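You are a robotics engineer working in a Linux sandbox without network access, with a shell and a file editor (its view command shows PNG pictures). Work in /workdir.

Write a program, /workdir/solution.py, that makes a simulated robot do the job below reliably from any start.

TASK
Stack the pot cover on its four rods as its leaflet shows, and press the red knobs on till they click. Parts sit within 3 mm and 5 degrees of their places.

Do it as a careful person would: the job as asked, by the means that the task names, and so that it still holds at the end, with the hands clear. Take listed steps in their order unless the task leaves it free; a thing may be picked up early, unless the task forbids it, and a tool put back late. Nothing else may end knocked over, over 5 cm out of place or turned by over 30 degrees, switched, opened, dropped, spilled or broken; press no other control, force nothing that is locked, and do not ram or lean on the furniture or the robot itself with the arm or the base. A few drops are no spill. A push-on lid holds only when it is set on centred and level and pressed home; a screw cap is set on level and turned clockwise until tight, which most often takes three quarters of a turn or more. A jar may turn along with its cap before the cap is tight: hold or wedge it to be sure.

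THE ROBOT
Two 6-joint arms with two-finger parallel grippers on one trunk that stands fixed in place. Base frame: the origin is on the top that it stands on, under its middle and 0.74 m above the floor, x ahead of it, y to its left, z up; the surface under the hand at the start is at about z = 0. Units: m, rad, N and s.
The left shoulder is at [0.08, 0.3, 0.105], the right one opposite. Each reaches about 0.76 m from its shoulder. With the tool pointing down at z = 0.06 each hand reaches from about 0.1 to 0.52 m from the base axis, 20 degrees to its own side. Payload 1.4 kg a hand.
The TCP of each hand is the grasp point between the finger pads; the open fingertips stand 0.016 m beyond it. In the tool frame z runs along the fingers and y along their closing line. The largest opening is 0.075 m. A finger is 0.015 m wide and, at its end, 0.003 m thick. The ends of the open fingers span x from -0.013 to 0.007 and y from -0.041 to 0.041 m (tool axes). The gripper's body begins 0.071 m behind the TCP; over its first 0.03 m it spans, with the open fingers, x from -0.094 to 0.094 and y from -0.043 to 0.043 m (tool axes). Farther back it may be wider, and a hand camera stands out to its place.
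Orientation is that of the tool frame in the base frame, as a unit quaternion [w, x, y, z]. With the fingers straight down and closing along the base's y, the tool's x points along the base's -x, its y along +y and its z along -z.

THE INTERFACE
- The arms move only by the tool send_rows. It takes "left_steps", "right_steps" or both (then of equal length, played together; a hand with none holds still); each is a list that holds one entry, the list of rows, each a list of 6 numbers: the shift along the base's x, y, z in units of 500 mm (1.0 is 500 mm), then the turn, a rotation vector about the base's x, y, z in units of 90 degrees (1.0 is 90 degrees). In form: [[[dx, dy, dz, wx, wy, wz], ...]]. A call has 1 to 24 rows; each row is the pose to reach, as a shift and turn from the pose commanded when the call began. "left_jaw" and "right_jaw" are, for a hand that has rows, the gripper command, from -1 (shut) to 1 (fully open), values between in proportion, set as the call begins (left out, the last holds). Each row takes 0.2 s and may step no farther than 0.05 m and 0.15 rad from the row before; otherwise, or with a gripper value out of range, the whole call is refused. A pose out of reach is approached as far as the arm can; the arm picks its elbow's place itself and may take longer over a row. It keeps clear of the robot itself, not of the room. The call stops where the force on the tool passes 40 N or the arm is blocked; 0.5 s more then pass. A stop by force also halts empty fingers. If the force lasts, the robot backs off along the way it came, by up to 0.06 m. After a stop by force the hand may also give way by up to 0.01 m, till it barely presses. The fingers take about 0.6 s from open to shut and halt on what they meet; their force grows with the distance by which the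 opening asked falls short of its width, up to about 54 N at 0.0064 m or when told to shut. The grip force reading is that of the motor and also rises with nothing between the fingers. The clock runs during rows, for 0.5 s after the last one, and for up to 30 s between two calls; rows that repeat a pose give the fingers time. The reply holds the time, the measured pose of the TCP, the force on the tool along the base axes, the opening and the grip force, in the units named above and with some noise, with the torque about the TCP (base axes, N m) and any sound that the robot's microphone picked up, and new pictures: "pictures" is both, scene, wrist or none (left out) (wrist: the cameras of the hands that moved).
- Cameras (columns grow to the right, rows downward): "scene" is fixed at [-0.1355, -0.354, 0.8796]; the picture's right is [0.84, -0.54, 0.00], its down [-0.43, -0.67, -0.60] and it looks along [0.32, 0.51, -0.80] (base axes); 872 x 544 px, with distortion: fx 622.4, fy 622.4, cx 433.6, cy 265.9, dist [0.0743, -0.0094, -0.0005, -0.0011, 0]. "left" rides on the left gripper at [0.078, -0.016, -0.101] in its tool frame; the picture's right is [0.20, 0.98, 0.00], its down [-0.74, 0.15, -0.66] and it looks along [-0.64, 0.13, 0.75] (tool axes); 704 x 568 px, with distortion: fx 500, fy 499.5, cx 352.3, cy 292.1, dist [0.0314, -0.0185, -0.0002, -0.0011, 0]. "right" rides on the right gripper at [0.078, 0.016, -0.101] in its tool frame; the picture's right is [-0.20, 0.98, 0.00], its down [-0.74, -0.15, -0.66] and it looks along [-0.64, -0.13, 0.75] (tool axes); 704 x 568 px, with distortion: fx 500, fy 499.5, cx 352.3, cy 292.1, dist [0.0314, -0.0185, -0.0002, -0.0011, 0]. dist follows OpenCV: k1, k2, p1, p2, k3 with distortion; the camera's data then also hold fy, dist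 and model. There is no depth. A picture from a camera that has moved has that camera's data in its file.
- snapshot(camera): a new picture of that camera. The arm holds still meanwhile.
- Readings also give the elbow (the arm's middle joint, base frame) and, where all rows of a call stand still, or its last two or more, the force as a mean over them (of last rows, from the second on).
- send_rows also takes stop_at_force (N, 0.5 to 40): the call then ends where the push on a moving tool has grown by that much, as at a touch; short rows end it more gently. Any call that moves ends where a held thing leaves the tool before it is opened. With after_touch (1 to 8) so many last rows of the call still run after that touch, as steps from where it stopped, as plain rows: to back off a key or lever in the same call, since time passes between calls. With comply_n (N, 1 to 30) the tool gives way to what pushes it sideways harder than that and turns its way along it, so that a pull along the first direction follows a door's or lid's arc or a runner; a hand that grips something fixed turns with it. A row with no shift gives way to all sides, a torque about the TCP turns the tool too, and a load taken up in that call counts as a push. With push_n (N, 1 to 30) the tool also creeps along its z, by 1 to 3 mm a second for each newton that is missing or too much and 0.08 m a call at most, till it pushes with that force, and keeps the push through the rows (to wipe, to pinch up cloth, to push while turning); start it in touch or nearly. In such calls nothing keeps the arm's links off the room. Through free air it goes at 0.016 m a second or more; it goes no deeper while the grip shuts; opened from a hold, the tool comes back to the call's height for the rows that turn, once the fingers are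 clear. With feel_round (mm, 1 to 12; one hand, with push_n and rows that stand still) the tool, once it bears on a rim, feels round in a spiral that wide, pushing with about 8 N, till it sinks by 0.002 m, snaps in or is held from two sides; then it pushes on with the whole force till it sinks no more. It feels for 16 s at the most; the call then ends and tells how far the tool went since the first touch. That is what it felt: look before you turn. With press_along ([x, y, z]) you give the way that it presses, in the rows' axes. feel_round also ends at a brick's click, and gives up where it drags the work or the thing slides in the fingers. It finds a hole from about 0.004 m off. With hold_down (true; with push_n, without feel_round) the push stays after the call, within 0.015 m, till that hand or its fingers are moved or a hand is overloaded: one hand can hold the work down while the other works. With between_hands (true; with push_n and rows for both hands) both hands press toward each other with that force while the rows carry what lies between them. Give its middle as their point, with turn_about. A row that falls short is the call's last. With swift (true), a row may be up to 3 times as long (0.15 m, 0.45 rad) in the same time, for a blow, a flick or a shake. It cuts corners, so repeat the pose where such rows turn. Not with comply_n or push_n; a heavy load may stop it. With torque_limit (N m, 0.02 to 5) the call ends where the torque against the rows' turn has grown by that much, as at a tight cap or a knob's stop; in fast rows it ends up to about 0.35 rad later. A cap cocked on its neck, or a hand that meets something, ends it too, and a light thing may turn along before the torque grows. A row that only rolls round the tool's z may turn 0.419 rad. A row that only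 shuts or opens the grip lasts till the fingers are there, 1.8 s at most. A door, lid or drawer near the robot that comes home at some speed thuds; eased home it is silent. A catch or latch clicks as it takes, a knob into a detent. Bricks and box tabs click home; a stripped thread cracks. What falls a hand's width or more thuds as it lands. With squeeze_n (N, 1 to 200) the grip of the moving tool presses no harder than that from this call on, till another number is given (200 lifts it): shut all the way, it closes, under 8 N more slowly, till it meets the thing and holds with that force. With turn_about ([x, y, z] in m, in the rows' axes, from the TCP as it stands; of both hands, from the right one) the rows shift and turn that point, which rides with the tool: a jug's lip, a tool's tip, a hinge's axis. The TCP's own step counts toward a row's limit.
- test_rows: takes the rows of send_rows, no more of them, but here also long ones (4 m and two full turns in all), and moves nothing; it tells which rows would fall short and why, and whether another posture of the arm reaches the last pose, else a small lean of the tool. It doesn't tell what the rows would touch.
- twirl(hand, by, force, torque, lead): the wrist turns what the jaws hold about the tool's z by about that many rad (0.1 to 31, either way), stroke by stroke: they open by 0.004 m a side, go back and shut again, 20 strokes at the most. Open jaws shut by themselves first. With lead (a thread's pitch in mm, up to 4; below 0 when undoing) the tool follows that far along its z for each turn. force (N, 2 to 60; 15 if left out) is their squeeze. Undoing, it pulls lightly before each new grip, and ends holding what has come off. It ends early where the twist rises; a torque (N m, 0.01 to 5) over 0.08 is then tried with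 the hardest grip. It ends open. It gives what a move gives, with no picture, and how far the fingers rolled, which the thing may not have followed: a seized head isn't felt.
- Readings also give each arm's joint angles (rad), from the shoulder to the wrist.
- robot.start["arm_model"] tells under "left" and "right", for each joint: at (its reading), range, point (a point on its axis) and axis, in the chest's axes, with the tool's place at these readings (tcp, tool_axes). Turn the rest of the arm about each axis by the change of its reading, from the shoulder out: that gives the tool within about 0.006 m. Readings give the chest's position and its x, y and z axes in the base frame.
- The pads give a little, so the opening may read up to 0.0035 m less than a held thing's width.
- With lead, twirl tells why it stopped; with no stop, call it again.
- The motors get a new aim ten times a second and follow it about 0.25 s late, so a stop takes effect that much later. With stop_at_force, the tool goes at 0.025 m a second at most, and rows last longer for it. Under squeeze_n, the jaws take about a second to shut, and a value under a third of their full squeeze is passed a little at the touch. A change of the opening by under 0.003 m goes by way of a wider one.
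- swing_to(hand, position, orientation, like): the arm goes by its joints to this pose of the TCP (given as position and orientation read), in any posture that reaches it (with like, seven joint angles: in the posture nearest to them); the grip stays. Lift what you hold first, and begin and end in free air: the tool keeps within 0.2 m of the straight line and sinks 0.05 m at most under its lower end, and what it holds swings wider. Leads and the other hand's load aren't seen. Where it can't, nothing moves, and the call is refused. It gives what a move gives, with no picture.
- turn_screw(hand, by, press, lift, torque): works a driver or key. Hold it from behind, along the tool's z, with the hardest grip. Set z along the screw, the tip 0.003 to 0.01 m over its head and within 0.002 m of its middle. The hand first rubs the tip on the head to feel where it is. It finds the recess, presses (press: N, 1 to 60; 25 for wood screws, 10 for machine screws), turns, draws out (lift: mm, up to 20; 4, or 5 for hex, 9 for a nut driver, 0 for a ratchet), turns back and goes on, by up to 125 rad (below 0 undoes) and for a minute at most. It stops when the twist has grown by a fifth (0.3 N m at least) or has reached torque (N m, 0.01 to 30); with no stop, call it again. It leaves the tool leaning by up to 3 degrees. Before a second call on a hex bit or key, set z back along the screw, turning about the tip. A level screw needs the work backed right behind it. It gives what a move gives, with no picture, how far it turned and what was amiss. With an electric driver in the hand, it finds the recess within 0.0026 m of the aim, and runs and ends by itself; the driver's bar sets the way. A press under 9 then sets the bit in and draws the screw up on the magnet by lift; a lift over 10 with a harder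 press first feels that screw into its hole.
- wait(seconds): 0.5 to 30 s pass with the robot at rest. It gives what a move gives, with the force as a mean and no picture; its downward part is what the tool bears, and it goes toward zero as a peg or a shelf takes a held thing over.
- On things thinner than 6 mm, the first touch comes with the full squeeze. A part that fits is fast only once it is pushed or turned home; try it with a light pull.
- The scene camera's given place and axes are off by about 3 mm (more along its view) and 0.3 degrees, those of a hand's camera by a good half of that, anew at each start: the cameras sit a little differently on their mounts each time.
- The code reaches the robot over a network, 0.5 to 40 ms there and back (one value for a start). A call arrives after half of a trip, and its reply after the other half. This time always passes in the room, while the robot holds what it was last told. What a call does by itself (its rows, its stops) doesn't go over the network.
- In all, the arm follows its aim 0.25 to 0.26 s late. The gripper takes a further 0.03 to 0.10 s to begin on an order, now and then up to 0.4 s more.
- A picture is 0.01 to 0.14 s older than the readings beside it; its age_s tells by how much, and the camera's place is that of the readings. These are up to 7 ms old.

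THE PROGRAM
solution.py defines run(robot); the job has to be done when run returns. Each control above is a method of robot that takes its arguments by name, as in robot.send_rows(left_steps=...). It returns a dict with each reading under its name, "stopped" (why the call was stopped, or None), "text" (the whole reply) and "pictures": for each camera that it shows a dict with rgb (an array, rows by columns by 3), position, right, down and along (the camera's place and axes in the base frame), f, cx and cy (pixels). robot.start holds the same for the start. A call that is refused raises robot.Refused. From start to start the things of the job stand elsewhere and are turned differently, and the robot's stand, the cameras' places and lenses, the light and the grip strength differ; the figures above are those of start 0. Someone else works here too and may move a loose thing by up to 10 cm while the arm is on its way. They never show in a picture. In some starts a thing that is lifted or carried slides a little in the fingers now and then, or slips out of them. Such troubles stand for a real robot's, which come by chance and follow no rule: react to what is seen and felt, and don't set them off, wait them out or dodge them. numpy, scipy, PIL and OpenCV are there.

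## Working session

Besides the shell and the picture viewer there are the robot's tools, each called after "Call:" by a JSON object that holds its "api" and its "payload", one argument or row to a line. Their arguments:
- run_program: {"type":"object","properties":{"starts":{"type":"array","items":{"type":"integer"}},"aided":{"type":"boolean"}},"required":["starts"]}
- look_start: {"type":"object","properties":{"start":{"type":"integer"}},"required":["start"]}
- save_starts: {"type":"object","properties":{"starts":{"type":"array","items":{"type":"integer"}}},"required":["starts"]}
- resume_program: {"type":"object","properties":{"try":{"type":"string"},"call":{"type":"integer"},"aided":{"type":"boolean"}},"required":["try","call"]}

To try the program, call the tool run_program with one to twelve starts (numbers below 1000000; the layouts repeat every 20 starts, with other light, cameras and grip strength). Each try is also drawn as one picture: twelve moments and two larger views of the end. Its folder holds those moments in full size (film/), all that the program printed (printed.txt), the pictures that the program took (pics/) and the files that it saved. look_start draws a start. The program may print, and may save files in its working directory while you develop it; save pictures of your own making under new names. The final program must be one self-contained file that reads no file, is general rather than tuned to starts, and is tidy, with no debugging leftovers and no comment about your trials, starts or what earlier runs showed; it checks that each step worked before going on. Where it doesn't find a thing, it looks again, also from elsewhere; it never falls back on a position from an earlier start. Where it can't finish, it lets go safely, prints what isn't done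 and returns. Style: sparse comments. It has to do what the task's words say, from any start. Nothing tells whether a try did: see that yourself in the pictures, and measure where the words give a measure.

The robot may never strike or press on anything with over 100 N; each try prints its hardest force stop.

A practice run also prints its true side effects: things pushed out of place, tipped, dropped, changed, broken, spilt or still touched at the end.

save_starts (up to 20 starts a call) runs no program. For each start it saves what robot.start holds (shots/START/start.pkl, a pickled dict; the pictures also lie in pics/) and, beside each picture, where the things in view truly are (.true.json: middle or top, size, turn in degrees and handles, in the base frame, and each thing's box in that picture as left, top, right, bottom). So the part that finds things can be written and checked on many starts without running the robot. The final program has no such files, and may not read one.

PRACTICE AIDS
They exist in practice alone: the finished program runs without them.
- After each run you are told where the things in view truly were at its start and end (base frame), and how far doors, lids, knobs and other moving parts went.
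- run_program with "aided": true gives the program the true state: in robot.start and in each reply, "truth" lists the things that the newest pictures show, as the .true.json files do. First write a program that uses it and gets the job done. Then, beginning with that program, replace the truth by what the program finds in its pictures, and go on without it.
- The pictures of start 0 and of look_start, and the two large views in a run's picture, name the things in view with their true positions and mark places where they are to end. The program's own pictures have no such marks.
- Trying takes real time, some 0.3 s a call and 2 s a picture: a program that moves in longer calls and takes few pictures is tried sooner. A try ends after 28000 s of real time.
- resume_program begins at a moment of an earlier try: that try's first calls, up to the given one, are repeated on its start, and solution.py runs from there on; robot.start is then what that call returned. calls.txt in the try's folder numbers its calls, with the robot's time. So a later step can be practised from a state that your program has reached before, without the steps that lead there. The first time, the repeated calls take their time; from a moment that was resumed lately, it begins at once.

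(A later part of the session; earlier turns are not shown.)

```bash
cd /workdir && ls -la . src dev runs && wc -l src/*.py && cat src/00_head.py src/10_geom.py src/20_kin.py
```

```text
.:
total 76
drwxr-xr-x  8 agent agent  4096 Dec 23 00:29 .
drwxr-xr-x 22 root  root   4096 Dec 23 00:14 ..
drwxr-xr-x  2 agent agent  4096 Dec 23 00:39 dev
drwxr-xr-x  2 agent agent  4096 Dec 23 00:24 pics
drwxr-xr-x  6 agent agent  4096 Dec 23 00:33 runs
drwxr-xr-x 22 agent agent  4096 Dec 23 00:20 shots
-rw-r--r--  1 agent agent 41988 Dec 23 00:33 solution.py
drwxr-xr-x  2 agent agent  4096 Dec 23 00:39 src
drwxr-xr-x  3 agent agent  4096 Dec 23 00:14 start0

dev:
total 148
drwxr-xr-x 2 agent agent  4096 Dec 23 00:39 .
drwxr-xr-x 8 agent agent  4096 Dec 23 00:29 ..
-rw-r--r-- 1 agent agent   270 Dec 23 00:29 build.py
-rw-r--r-- 1 agent agent  1856 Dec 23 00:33 e2.py
-rw-r--r-- 1 agent agent   336 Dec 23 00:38 ed.py
-rw-r--r-- 1 agent agent  2328 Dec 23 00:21 kin0.py
-rw-r--r-- 1 agent agent 64631 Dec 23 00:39 lib.py
-rw-r--r-- 1 agent agent   643 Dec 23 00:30 rec.py
-rw-r--r-- 1 agent agent   536 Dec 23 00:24 t1.py
-rw-r--r-- 1 agent agent  1643 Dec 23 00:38 t10.py
-rw-r--r-- 1 agent agent   246 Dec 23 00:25 t2.py
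-rw-r--r-- 1 agent agent  1441 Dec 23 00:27 t3.pkl
-rw-r--r-- 1 agent agent  4660 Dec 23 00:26 t3.py
-rw-r--r-- 1 agent agent  1806 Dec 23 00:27 t4.py
-rw-r--r-- 1 agent agent  1189 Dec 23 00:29 t5.py
-rw-r--r-- 1 agent agent   964 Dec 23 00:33 t6.py
-rw-r--r-- 1 agent agent   390 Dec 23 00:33 t7.py
-rw-r--r-- 1 agent agent   744 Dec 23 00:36 t8.py
-rw-r--r-- 1 agent agent  1401 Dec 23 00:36 t9.py
-rw-r--r-- 1 agent agent  1949 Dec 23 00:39 tplan.py
-rw-r--r-- 1 agent agent  1218 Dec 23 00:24 u.py

runs:
total 24
drwxr-xr-x 6 agent agent 4096 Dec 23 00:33 .
drwxr-xr-x 8 agent agent 4096 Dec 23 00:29 ..
drwxr-xr-x 4 agent agent 4096 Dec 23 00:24 002_start0
drwxr-xr-x 4 agent agent 4096 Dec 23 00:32 003_start11
drwxr-xr-x 4 agent agent 4096 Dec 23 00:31 003_start16
drwxr-xr-x 4 agent agent 4096 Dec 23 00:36 004_start11

src:
total 88
drwxr-xr-x 2 agent agent  4096 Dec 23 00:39 .
drwxr-xr-x 8 agent agent  4096 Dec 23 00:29 ..
-rw-r--r-- 1 agent agent   912 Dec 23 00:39 00_head.py
-rw-r--r-- 1 agent agent  3416 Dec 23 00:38 10_geom.py
-rw-r--r-- 1 agent agent  6779 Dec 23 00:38 20_kin.py
-rw-r--r-- 1 agent agent  9063 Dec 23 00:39 30_view.py
-rw-r--r-- 1 agent agent  5982 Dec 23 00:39 40_floor.py
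-rw-r--r-- 1 agent agent 12242 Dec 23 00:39 45_parts.py
-rw-r--r-- 1 agent agent  4823 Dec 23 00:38 50_world.py
-rw-r--r-- 1 agent agent 11199 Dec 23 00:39 60_arm.py
-rw-r--r-- 1 agent agent 10199 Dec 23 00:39 70_plan.py
   30 src/00_head.py
   98 src/10_geom.py
  135 src/20_kin.py
  188 src/30_view.py
  121 src/40_floor.py
  252 src/45_parts.py
  105 src/50_world.py
  222 src/60_arm.py
  216 src/70_plan.py
 1367 total
"""Stacks the pot cover: yellow, blue and white slats over the four rods, then the red knobs.

The arms' readings are off by degrees, so each arm is calibrated against the cover's floor
with its own camera. Parts are located by fitting their edges, on the table and in the hand.
Poses are 4 x 4 matrices; units are m, rad and N.
"""
import itertools

import cv2
import numpy as np
from scipy import ndimage
from scipy.spatial.transform import Rotation

LAYERS = ('yellow', 'blue', 'white', 'red')
SLAT_HALF = np.array([0.080, 0.014, 0.015])
HOLE_RADIUS = 0.0046
ROD_SPAN = 0.064
ROD_RADIUS = 0.004
ROD_TIP_RADIUS = 0.002
ROD_TOP = 0.131
FLOOR_HALF = 0.080
FLOOR_TOP = 0.0278
GROOVE = 0.0268
BRACKET = (0.0563, 0.0906, 0.020)
BOARD_MIDDLE = np.array([0.045, 0.0])
BOARD_HALF = np.array([0.16, 0.38])
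BOARD_TOP = 0.012
CORNERS = np.array([[1, 1], [1, -1], [-1, -1], [-1, 1]])
X, Y, Z = np.eye(3)
DEG = np.pi / 180
# ---------------------------------------------------------------- geometry

def unit(v):
    v = np.asarray(v, float)
    return v / np.maximum(np.linalg.norm(v, axis=-1, keepdims=True), 1e-12)


def shift(v):
    v = np.asarray(v, float)
    T = np.tile(np.eye(4), v.shape[:-1] + (1, 1))
    T[..., :3, 3] = v
    return T


def turn(w):
    w = np.asarray(w, float)
    T = np.tile(np.eye(4), w.shape[:-1] + (1, 1))
    T[..., :3, :3] = Rotation.from_rotvec(w.reshape(-1, 3)).as_matrix().reshape(w.shape + (3,))
    return T


def about(axis, angle):
    K = np.zeros((4, 4))
    K[:3, :3] = [[0, -axis[2], axis[1]], [axis[2], 0, -axis[0]], [-axis[1], axis[0], 0]]
    angle = np.asarray(angle, float)[..., None, None]
    return np.eye(4) + np.sin(angle) * K + (1 - np.cos(angle)) * (K @ K)


def inv(T):
    return np.linalg.inv(T)


def carry(T, points):
    return np.asarray(points) @ np.swapaxes(T[..., :3, :3], -1, -2) + T[..., None, :3, 3]


def nudged(T, d):
    """T shifted by d[:3] and turned about its own origin by d[3:], in the outer axes."""
    out = turn(d[..., 3:]) @ T
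    out[..., :3, 3] = T[..., :3, 3] + d[..., :3]
    return out


def gap(A, B):
    """The nudge that takes A to B."""
    R = B[..., :3, :3] @ np.swapaxes(A[..., :3, :3], -1, -2)
    w = Rotation.from_matrix(R.reshape(-1, 3, 3)).as_rotvec().reshape(R.shape[:-1])
    return np.concatenate([B[..., :3, 3] - A[..., :3, 3], w], -1)


def apart(A, B):
    return np.linalg.norm(A[..., :3, 3] - B[..., :3, 3], axis=-1)


def angle_between(a, b):
    return np.arccos(np.clip(np.sum(unit(a) * unit(b), -1), -1, 1))


class Box:
    def __init__(self, pose, half):
        self.pose = pose
        self.half = np.asarray(half, float)

    @classmethod
    def spanning(cls, low, high, frame=np.eye(4)):
        low, high = np.array(low, float), np.array(high, float)
        return cls(frame @ shift((low + high) / 2), np.abs(high - low) / 2)

    def corners(self):
        return carry(self.pose, np.array(list(itertools.product((-1, 1), repeat=3))) * self.half)

    def distance(self, points):
        pose = self.pose.astype(points.dtype)
        d = np.abs((points - pose[:3, 3]) @ pose[:3, :3]) - self.half.astype(points.dtype)
        out = np.maximum(d, 0)
        inner = np.maximum(np.maximum(d[..., 0], d[..., 1]), d[..., 2])
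        return np.sqrt(np.einsum('...i,...i', out, out)) + np.minimum(inner, 0)


FACES = np.array([[0, 1, 3, 2], [4, 5, 7, 6], [0, 1, 5, 4], [2, 3, 7, 6], [0, 2, 6, 4], [1, 3, 7, 5]])


def hidden_by(solids, eye, points, pad=0.0):
    """Which points lie behind one of the solids, each given by eight corners like a box's."""
    if not len(solids) or not len(points):
        return np.zeros(len(points), bool)
    solids = np.asarray(solids)
    quad = solids[:, FACES]
    normal = unit(np.cross(quad[:, :, 2] - quad[:, :, 0], quad[:, :, 3] - quad[:, :, 1]))
    outward = quad.mean(2) - solids.mean(1)[:, None]
    normal *= np.sign(np.sum(normal * outward, -1))[..., None]
    room = (np.sum(normal * (quad.mean(2) - eye), -1) + pad)[..., None]
    rate = normal @ (points - eye).T
    rate = np.where(np.abs(rate) < 1e-12, 1e-12, rate)
    enter = np.where(rate < 0, room / rate, -np.inf).max(1)
    leave = np.where(rate > 0, room / rate, np.inf).min(1)
    reach = 1 - 0.001 / np.linalg.norm(points - eye, axis=1)
    return ((enter < leave) & (enter > 0) & (enter < reach)).any(0)
# ---------------------------------------------------------------- kinematics

DOWN = np.diag([-1.0, 1.0, -1.0, 1.0])


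class Chain:
    """One arm as its motors know it: heading, three pitches, a sideways lean and a roll."""

    def __init__(self, model, chest):
        used = [0, 1, 3, 4, 5, 6]
        at = np.array(model['at'])[used]
        point = np.array(model['point'])[used] + chest
        way = np.sign(model['axis'][0][2])
        self.sign = np.array([way, 1, 1, 1, -way, -way])
        self.zero = np.array([0, 0, 0, 0, np.pi / 2, 0])
        self.used = used
        self.limits = np.sort((np.array(model['range'])[used].T - self.zero) * self.sign, 0)
        q = (at - self.zero) * self.sign
        self.base = np.r_[point[0, :2], point[1, 2]]
        ahead = np.array([np.cos(q[0]), np.sin(q[0]), 0])
        self.offset = (point[1] - self.base) @ ahead
        fore = point[3] - point[2]
        self.bend = np.arctan2(fore @ ahead, fore[2]) - q[1] - q[2]
        pitch = q[1:4].sum()
        neck = (point[4] - point[3]) @ (np.sin(pitch) * ahead + np.cos(pitch) * Z)
        self.lengths = np.array([np.linalg.norm(point[2] - point[1]), np.linalg.norm(fore), neck])
        self.tip = np.zeros(3)
        self.tip = carry(inv(self.pose(q)), [np.array(model['tcp']) + chest])[0]

    def angles(self, reading):
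        return (np.array(reading)[self.used] - self.zero) * self.sign

    def joints(self, q):
        """Places of the shoulder, the elbow and the two wrist joints."""
        pitch = np.cumsum(q[..., 1:4], -1) + [0, self.bend, 0]
        start = np.zeros(q.shape[:-1] + (1,))
        out = self.offset + np.cumsum(np.concatenate([start, self.lengths * np.sin(pitch)], -1), -1)
        up = np.cumsum(np.concatenate([start, self.lengths * np.cos(pitch)], -1), -1)
        return self.base + np.stack([out * np.cos(q[..., :1]), out * np.sin(q[..., :1]), up], -1)

    def pose(self, q):
        T = (about(Z, q[..., 0]) @ about(Y, q[..., 1:4].sum(-1) - np.pi)
             @ about(X, q[..., 4]) @ about(Z, q[..., 5]) @ DOWN)
        T[..., :3, 3] = self.joints(q)[..., 3, :] + T[..., :3, :3] @ self.tip
        return T

    def solve(self, T):
        """Joint angles for the poses, and the room left to the nearest limit (below 0: none)."""
        wrist = T[..., :3, 3] - T[..., :3, :3] @ self.tip - self.base
        heading = np.arctan2(wrist[..., 1], wrist[..., 0])
        local = about(Z, -heading) @ T @ DOWN
        up = local[..., :3, 2]
        lean = -np.arcsin(np.clip(up[..., 1], -1, 1))
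        pitch = np.arctan2(up[..., 0], up[..., 2]) + np.pi
        roll = np.arctan2(local[..., 1, 0], local[..., 1, 1])
        a, b, c = self.lengths
        radius = np.hypot(wrist[..., 0], wrist[..., 1])
        out = radius - self.offset - c * np.sin(pitch)
        high = wrist[..., 2] - c * np.cos(pitch)
        elbow = np.arccos(np.clip((out ** 2 + high ** 2 - a * a - b * b) / (2 * a * b), -1, 1))
        shoulder = np.arctan2(out, high) - np.arctan2(b * np.sin(elbow), a + b * np.cos(elbow))
        q = np.stack([heading, shoulder, elbow - self.bend,
                      pitch - shoulder - elbow + self.bend, lean, roll], -1)
        room = np.minimum(q - self.limits[0], self.limits[1] - q).min(-1)
        return q, np.minimum.reduce([room, (elbow - 0.45) / 2, 2.5 - elbow, (radius - 0.08) * 5])


class Calibration:
    """Maps joint readings to the true tool pose: zero errors, flex, the stand, the camera's mount."""

    SPREAD = np.r_[[0.012, 0.015, 0.018, 0.04, 0.045, 0.07], [0.001, 0.03, 0.04, 0.1, 0.1, 0.05],
                   [0.008] * 3, [0.008, 0.008, 0.01], [0.002] * 3, [0.004] * 3]
    SCATTER = np.diag(np.r_[[0.0002] * 3, [0.001] * 3] ** 2)

    def __init__(self, chain):
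        self.chain = chain
        self.values = np.zeros(len(self.SPREAD))
        self.cov = np.diag(self.SPREAD ** 2)
        self.mounts = []
        self.given_mount = np.eye(4)
        self.sights = []

    def note_mount(self, mount):
        self.mounts.append(mount)
        self.given_mount = nudged(mount, gap(mount, np.array(self.mounts)).mean(0))

    def tool(self, q, values=None):
        v = self.values if values is None else values
        joints = self.chain.joints(q)
        T = self.chain.pose(q)
        weight = joints[..., 3, :] + 0.05 * T[..., :3, 2] + 0.01 * T[..., :3, 0]
        frame = about(Z, q[..., 0]) @ about(Y, q[..., 1:4].sum(-1) - np.pi)
        axes = np.stack([frame[..., :3, 1]] * 3 + [frame[..., :3, 0], -T[..., :3, 2]], -2)
        lever = np.cross(axes, weight[..., None, :] - joints[..., [0, 1, 2, 3, 3], :])[..., 2]
        load = np.concatenate([0 * q[..., :1], -lever], -1)
        true = self.chain.pose(q + v[..., :6] + v[..., 6:12] * load)
        return nudged(shift(self.chain.base), v[..., 12:18]) @ shift(-self.chain.base) @ true

    def mount(self, values=None):
        return nudged(self.given_mount, (self.values if values is None else values)[..., 18:24])

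    def camera(self, given):
        """True poses of the camera for its given ones, and their derivatives by the values."""
        q = self.chain.solve(given @ inv(self.given_mount))[0][..., None, :]
        v = self.values + np.vstack([0 * self.values, 1e-5 * np.eye(len(self.values))])
        T = self.tool(q, v) @ self.mount(v)
        slope = gap(T[..., :1, :, :], T[..., 1:, :, :]) / 1e-5
        return T[..., 0, :, :], np.swapaxes(slope, -1, -2)

    def expect(self, given):
        pose, slope = self.camera(given)
        return pose, slope @ self.cov @ slope.T + self.SCATTER

    def learn(self, given, seen, information):
        weight = inv(inv(information + np.eye(6)) + self.SCATTER)
        self.sights.append((given, seen, weight))
        given, seen, weight = map(np.array, zip(*self.sights))
        trust = np.ones(len(given))
        for step in range(4):
            pose, slope = self.camera(given)
            miss = gap(pose, seen)
            if step:
                trust = 1 / (1 + np.einsum('ni,nij,nj->n', miss, weight, miss) / 20)
            lifted = np.swapaxes(slope, 1, 2) @ weight * trust[:, None, None]
            self.cov = inv((lifted @ slope).sum(0) + np.diag(self.SPREAD ** -2))
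            pull = np.einsum('nij,nj->i', lifted, miss) - self.values / self.SPREAD ** 2
            self.values = self.values + self.cov @ pull

    def solve(self, true, passes=2):
        """Joint readings at which the tool truly has these poses, and the room to the limits."""
        wanted, room = self.chain.solve(true)
        q = wanted - self.values[:6]
        for _ in range(passes):
            q = q + np.clip(wanted - self.chain.solve(self.tool(q))[0], -0.2, 0.2)
        return q, np.minimum(room, np.minimum(q - self.chain.limits[0], self.chain.limits[1] - q).min(-1))
```

```bash
cd /workdir && cat src/30_view.py src/40_floor.py
```

```text
# ---------------------------------------------------------------- pictures and edge fitting

STEP, DARK_LINE = 0, 1


def given_pose(picture):
    u, _, v = np.linalg.svd(np.array([picture['right'], picture['down'], picture['along']]).T)
    T = shift(picture['position'])
    T[:3, :3] = u @ v
    return T


def sample(image, uv, method=cv2.INTER_LINEAR):
    flat = np.clip(uv, -1e4, 1e4).astype(np.float32).reshape(-1, 2)
    padded = np.pad(flat, ((0, 512 - len(flat) % 512), (0, 0))).reshape(-1, 512, 2)
    out = cv2.remap(image, padded, None, method, borderMode=cv2.BORDER_REPLICATE)
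    return out.reshape((-1,) + image.shape[2:])[:len(flat)].reshape(uv.shape[:-1] + image.shape[2:])


class View:
    """An undistorted picture, its camera's pose and the robot's solids that stand in the way."""

    def __init__(self, picture, pose=None, robot=()):
        self.focal = np.array([picture['f'], picture.get('fy', picture['f'])])
        self.centre = np.array([picture['cx'], picture['cy']])
        rgb = np.asarray(picture['rgb'], np.uint8)
        self.size = np.array(rgb.shape[1::-1])
        K = np.array([[self.focal[0], 0, self.centre[0]], [0, self.focal[1], self.centre[1]], [0, 0, 1]])
        dist = np.array(picture.get('dist', np.zeros(5)), float)
        maps = cv2.initUndistortRectifyMap(K, dist, None, K, rgb.shape[1::-1], cv2.CV_32FC1)
        flat = cv2.remap(rgb.astype(np.float32), *maps, cv2.INTER_CUBIC, borderMode=cv2.BORDER_REPLICATE)
        self.image = cv2.GaussianBlur(np.clip(flat, 0, 255), (0, 0), 0.7)
        self.given = given_pose(picture)
        self.pose = self.given if pose is None else pose
        self.robot = list(robot)
        self.cov = np.diag([0.005] * 3 + [0.006] * 3) ** 2
        self._directions = None

    @property
    def eye(self):
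        return self.pose[:3, 3]

    def project(self, points):
        local = (points - self.eye) @ self.pose[:3, :3]
        return local[..., :2] / np.maximum(local[..., 2:], 1e-3) * self.focal + self.centre

    def rays(self, uv):
        xy = (np.asarray(uv, float) - self.centre) / self.focal
        return unit(np.concatenate([xy, np.ones_like(xy[..., :1])], -1) @ self.pose[:3, :3].T)

    def at_height(self, uv, z):
        ray = self.rays(uv)
        return self.eye + ray * (z - self.eye[2]) / np.minimum(ray[..., 2:], -1e-3)

    def scale(self, point):
        """Pixels per metre at a point."""
        return self.focal[0] / max((point - self.eye) @ self.pose[:3, 2], 0.03)

    def doubt(self, point):
        """Covariance that the camera's uncertain pose lends to a thing at a point."""
        lever = np.eye(6)
        lever[:3, 3:] = np.cross(np.eye(3), point - self.eye).T
        return lever @ self.cov @ lever.T

    def frames(self, points, border=5):
        uv = self.project(points)
        ahead = (points - self.eye) @ self.pose[:3, 2] > 0.02
        return ahead & ((uv > border) & (uv < self.size - 1 - border)).all(-1)

    def shows(self, points, solids=(), pad=0.002):
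        seen = self.frames(points)
        seen[seen] = ~hidden_by(self.robot, self.eye, points[seen], pad)
        seen[seen] = ~hidden_by(solids, self.eye, points[seen])
        return seen

    def normals(self, edges):
        uv = self.project(edges[:, :3])
        along = unit(self.project(edges[:, :3] + 1e-4 * edges[:, 3:6]) - uv)
        return uv, along[:, ::-1] * [1, -1]

    def directions(self):
        """For eight directions, how near each pixel of the halved picture is to such an edge."""
        if self._directions is None:
            small = np.sqrt(cv2.pyrDown(self.image) + 10)
            gx, gy = (cv2.Sobel(small, cv2.CV_32F, *d) / 8 for d in ((1, 0), (0, 1)))
            xx, yy, xy = (gx * gx).sum(2), (gy * gy).sum(2), (gx * gy).sum(2)
            power = xx + yy + 1e-6
            maps = []
            for a in np.arange(8) * np.pi / 8:
                c, s = np.cos(a), np.sin(a)
                share = (c * c * xx + s * s * yy + 2 * c * s * xy) / power
                edge = (share ** 6 * power / (power + 0.08)).astype(np.float32)
                maps.append(cv2.GaussianBlur(edge, (0, 0), 1.3) - cv2.blur(edge, (21, 21)) / 2)
            self._directions = np.array(maps)
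        return self._directions

    def best_shifts(self, edges, reach, count=3):
        """The shifts in the picture, up to reach pixels, that lay the edges best on its own."""
        uv, normal = self.normals(edges)
        r = int(reach / 2) + 1
        maps = np.pad(self.directions(), ((0, 0), (r, r), (r, r)))
        way = np.round(np.arctan2(normal[:, 1], normal[:, 0]) / (np.pi / 8)).astype(int) % 8
        score = np.zeros((2 * r + 1, 2 * r + 1), np.float32)
        for k, (u, v) in zip(way, np.round(uv / 2).astype(int)):
            score += maps[k, v:v + 2 * r + 1, u:u + 2 * r + 1]
        peaks = np.argwhere(score == ndimage.maximum_filter(score, 5))
        found = [(score[v, u] / len(edges), 2.0 * np.array([u - r, v - r])) for v, u in peaks]
        return sorted(found, key=lambda f: -f[0])[:count]

    def probe(self, edges, reach):
        """Across each edge point: the pixel, the normal, and the offset and strength of the edge found."""
        uv, normal = self.normals(edges)
        s = np.arange(-np.ceil(reach) - 4, np.ceil(reach) + 4.01, 0.5)
        across = uv[:, None] + normal[:, None] * s[:, None]
        along = (normal[:, ::-1] * [1, -1])[:, None]
        profile = sum(sample(self.image, across + k * along, cv2.INTER_CUBIC) for k in (-1, 0, 1)) / 3
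        step = np.pad(np.linalg.norm(profile[:, 2:] - profile[:, :-2], axis=2), ((0, 0), (1, 1)))
        line = 10 * ndimage.gaussian_filter1d(profile.sum(2), 3, axis=1, order=2)
        e = np.where(edges[:, 6:7] == DARK_LINE, line, step)
        peak = (e >= np.roll(e, 1, 1)) & (e >= np.roll(e, -1, 1)) & (np.abs(s) <= reach)
        merit = np.sqrt(np.maximum(e, 0)) * peak * np.exp(-0.5 * (s / reach) ** 2)
        i, j = np.arange(len(e)), merit.argmax(1).clip(1, len(s) - 2)
        a, b, c = e[i, j - 1], e[i, j], e[i, j + 1]
        offset = s[j] + np.clip(0.25 * (a - c) / np.minimum(a - 2 * b + c, -1e-6), -0.5, 0.5)
        return uv, normal, offset, np.where(merit[i, j] > 0, b, 0)


def segment(a, b, count, kind=STEP):
    """Edge points as rows of place, direction and kind."""
    a, b = np.array(a, float), np.array(b, float)
    f = (np.arange(count)[:, None] + 0.5) / count
    return np.hstack([a + f * (b - a), np.tile(np.r_[unit(b - a), kind], (count, 1))])


def ring(middle, radius, count):
    a = np.arange(count) * 2 * np.pi / count
    c, s, o = np.cos(a), np.sin(a), 0 * a
    return np.hstack([middle + radius * np.c_[c, s, o], np.c_[-s, c, o, o + STEP]])


def placed(pose, edges):
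    return np.hstack([carry(pose, edges[:, :3]), edges[:, 3:6] @ pose[:3, :3].T, edges[:, 6:]])


def edges_in_view(view, outline, pose, solids=()):
    edges = placed(pose, outline(carry(inv(pose), [view.eye])[0]))
    return edges[view.shows(edges[:, :3], solids)], len(edges)


class Fit:
    """A thing's pose fitted to its edges. outline(eye) gives them in the thing's own frame."""

    def __init__(self, views, outline, pose, prior, cov, reaches, solids=()):
        self.match = self.share = self.count = 0
        self.information = np.zeros((6, 6))
        self.pull = np.zeros(6)
        self.pose = pose
        belief = inv(cov)
        for reach in reaches:
            slopes, offsets, strengths, total = [], [], [], 0
            for view in views:
                edges, count = edges_in_view(view, outline, self.pose, solids)
                total += count
                if len(edges) < 4:
                    continue
                uv, normal, offset, strength = view.probe(edges, reach)
                moved = view.project(edges[:, None, :3] + 1e-5 * np.eye(3)) - uv[:, None]
                slope = np.einsum('nij,nj->ni', moved, normal) / 1e-5
                slopes.append(np.hstack([slope, np.cross(edges[:, :3] - self.pose[:3, 3], slope)]))
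                offsets.append(offset)
                strengths.append(strength)
            if not slopes:
                self.match = self.share = self.count = 0
                return
            slope, offset, strength = map(np.concatenate, (slopes, offsets, strengths))
            clear = strength ** 2 / (strength ** 2 + 50)
            home, d = gap(self.pose, prior), np.zeros(6)
            for width in np.array([0.7, 0.45, 0.3, 0.22, 0.22]) * reach:
                miss = offset - slope @ d
                weight = clear / (1 + (miss / width) ** 2) ** 2 / (2.5 * width) ** 2
                self.information = slope.T @ (slope * weight[:, None])
                d = np.linalg.solve(self.information + belief, slope.T @ (weight * offset) + belief @ home)
            miss = offset - slope @ d
            self.pose = nudged(self.pose, d)
            self.pull = slope.T @ (weight * miss)
            self.match = np.mean(clear * np.exp(-0.5 * (miss / 0.7) ** 2))
            self.count = len(miss)
            self.share = len(miss) / total
# ---------------------------------------------------------------- the cover's floor

def flat_edges():
    near, far, top = BRACKET
    edges = [segment([s * GROOVE, -FLOOR_HALF, FLOOR_TOP], [s * GROOVE, FLOOR_HALF, FLOOR_TOP], 26, DARK_LINE)
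             for s in (-1, 1)]
    for c, d in zip(CORNERS, np.roll(CORNERS, 1, 0)):
        edges.append(segment([*c * FLOOR_HALF, FLOOR_TOP], [*d * FLOOR_HALF, FLOOR_TOP], 30))
        edges.append(segment([*BOARD_MIDDLE + c * BOARD_HALF, BOARD_TOP],
                             [*BOARD_MIDDLE + d * BOARD_HALF, BOARD_TOP], 90 if c[0] == d[0] else 40))
        for way in (1, -1):
            a, b, e = (c * np.array(p)[::way] for p in ([far, far], [far, near], [FLOOR_HALF + 0.002, near]))
            edges += [segment([*a, top], [*b, top], 6), segment([*b, top], [*e, top], 2)]
    return np.vstack(edges)


FLAT_EDGES = flat_edges()
FLOOR_BOX = Box.spanning([-FLOOR_HALF, -FLOOR_HALF, 0], [FLOOR_HALF, FLOOR_HALF, FLOOR_TOP])
ROD_BOXES = [Box.spanning([*c * ROD_SPAN - ROD_RADIUS, 0], [*c * ROD_SPAN + ROD_RADIUS, ROD_TOP])
             for c in CORNERS]
FLOOR_SOLIDS = np.array([box.corners() for box in [FLOOR_BOX] + ROD_BOXES])


def floor_outline(eye):
    edges = [FLAT_EDGES[~hidden_by(FLOOR_SOLIDS, eye, FLAT_EDGES[:, :3])]]
    for c in CORNERS * ROD_SPAN:
        toward = unit(eye[:2] - c)
        s = min(ROD_RADIUS / np.linalg.norm(eye[:2] - c), 0.99)
        for side in (-1, 1):
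            e = c + ROD_RADIUS * (s * toward + side * np.sqrt(1 - s * s) * toward[::-1] * [-1, 1])
            edges.append(segment([*e, FLOOR_TOP + 0.003], [*e, ROD_TOP - 0.005], 22))
        edges.append(ring([*c, ROD_TOP], ROD_TIP_RADIUS, 8))
    return np.vstack(edges)


class Plan:
    """A grid over the table, to lay pictures flat on."""

    def __init__(self, cell, low=(0.0, -0.72), high=(0.66, 0.72)):
        self.cell, self.low = cell, np.array(low)
        axes = [np.arange(a, b, cell) for a, b in zip(low, high)]
        self.xy = np.stack(np.meshgrid(*axes, indexing='ij'), -1)

    def flatten(self, view, image, z):
        points = np.dstack([self.xy, np.full(self.xy.shape[:2], z)])
        return sample(image, view.project(points)), view.frames(points, 3)

    def along(self, values, offsets):
        """For each cell, the mean of the values at these offsets from it."""
        cells = np.round(np.asarray(offsets) / self.cell).astype(int)
        r = np.abs(cells).max()
        padded = np.pad(values, r)
        h, w = values.shape
        return sum(padded[r + i:r + i + h, r + j:r + j + w] for i, j in cells) / len(cells)


def find_floor(view):
    """Looks for a light square on a dark board on a light table."""
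    plan = Plan(0.004)
    red = cv2.GaussianBlur(np.log(view.image[..., 0] + 10), (0, 0), 1.0)
    layers = []
    for z, middle, half, way in ((FLOOR_TOP, 0, FLOOR_HALF, -1), (BOARD_TOP, BOARD_MIDDLE, BOARD_HALF, 1)):
        flat, inside = plan.flatten(view, red, z)
        slope = np.stack(np.gradient(cv2.GaussianBlur(flat, (0, 0), 1.0)), -1) * inside[..., None]
        layers.append((way * slope, middle, half))
    found = []
    for yaw in np.arange(-24, 25, 2) * DEG:
        R = about(Z, yaw)[:2, :2]
        score = 0
        for slope, middle, half in layers:
            for c, d in zip(CORNERS, np.roll(CORNERS, 1, 0)):
                rise = np.clip(slope @ (R @ (c + d) / 2) / 0.12, -0.3, 1)
                score = score + plan.along(rise, (middle + np.linspace(c, d, 24) * half) @ R.T)
        best = np.unravel_index(score.argmax(), score.shape)
        found.append((score[best], shift([*plan.xy[best], 0]) @ about(Z, yaw)))
    cov = np.diag([0.01, 0.01, 0.004, 0.004, 0.004, 0.03]) ** 2
    fits = [Fit([view], floor_outline, pose, pose, cov, (6, 4, 3, 2, 2))
            for _, pose in sorted(found, key=lambda f: -f[0])[:3]]
    best = max(fits, key=lambda fit: fit.match)
    if best.match < 0.3:
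        return None
    return shift([*best.pose[:2, 3], 0]) @ about(Z, np.arctan2(best.pose[1, 0], best.pose[0, 0]))


def locate_camera(view, floor, cov, solids=()):
    """Corrects the view's pose by the floor's edges. Gives the pose seen and its information, or None."""
    expected = view.pose
    frame = inv(expected) @ floor

    def outline(eye):
        eye = carry(inv(frame), [eye])[0]
        edges = floor_outline(eye)
        covered = hidden_by(solids, carry(floor, [eye])[0], carry(floor, edges[:, :3]), 0.001)
        return placed(frame, edges[~covered])

    edges, _ = edges_in_view(view, outline, expected)
    if len(edges) < 60:
        return None
    depth = np.median(np.linalg.norm(edges[:, :3] - view.eye, axis=1))
    doubt = view.focal[0] * np.sqrt(np.trace(cov[3:, 3:]) + np.trace(cov[:3, :3]) / depth ** 2)
    starts, reaches = [expected], (5, 3, 2, 2)
    if doubt > 3:
        axis, found = expected[:3, 2], []
        rolls = int(2.5 * np.sqrt(axis @ cov[3:, 3:] @ axis) / 0.03)
        for roll in np.arange(-rolls, rolls + 1) * 0.03:
            rolled = nudged(expected, np.r_[0, 0, 0, roll * axis])
            edges, _ = edges_in_view(view, outline, rolled)
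            middle = view.project(edges[:, :3]).mean(0)
            for score, move in view.best_shifts(edges, min(2.5 * doubt + 6, 110)):
                swing = np.cross(view.rays(middle), view.rays(middle + move))
                found.append((score, nudged(rolled, np.r_[0, 0, 0, swing])))
        starts += [pose for _, pose in sorted(found, key=lambda f: -f[0])[:4 if rolls else 1]]
        reaches = (14, 10, 8, 6, 4, 3, 2, 2) if rolls else (8, 6, 4, 3, 2, 2)
    fit = max((Fit([view], outline, start, expected, 2 * cov, reaches) for start in starts),
              key=lambda f: f.match)
    view.match = fit.match
    if fit.match < 0.42 or fit.count < 60:
        return None
    view.pose = expected @ inv(fit.pose) @ expected
    unbiased = np.linalg.solve(fit.information + np.eye(6), fit.pull)
    return nudged(view.pose, -unbiased), fit.information
```

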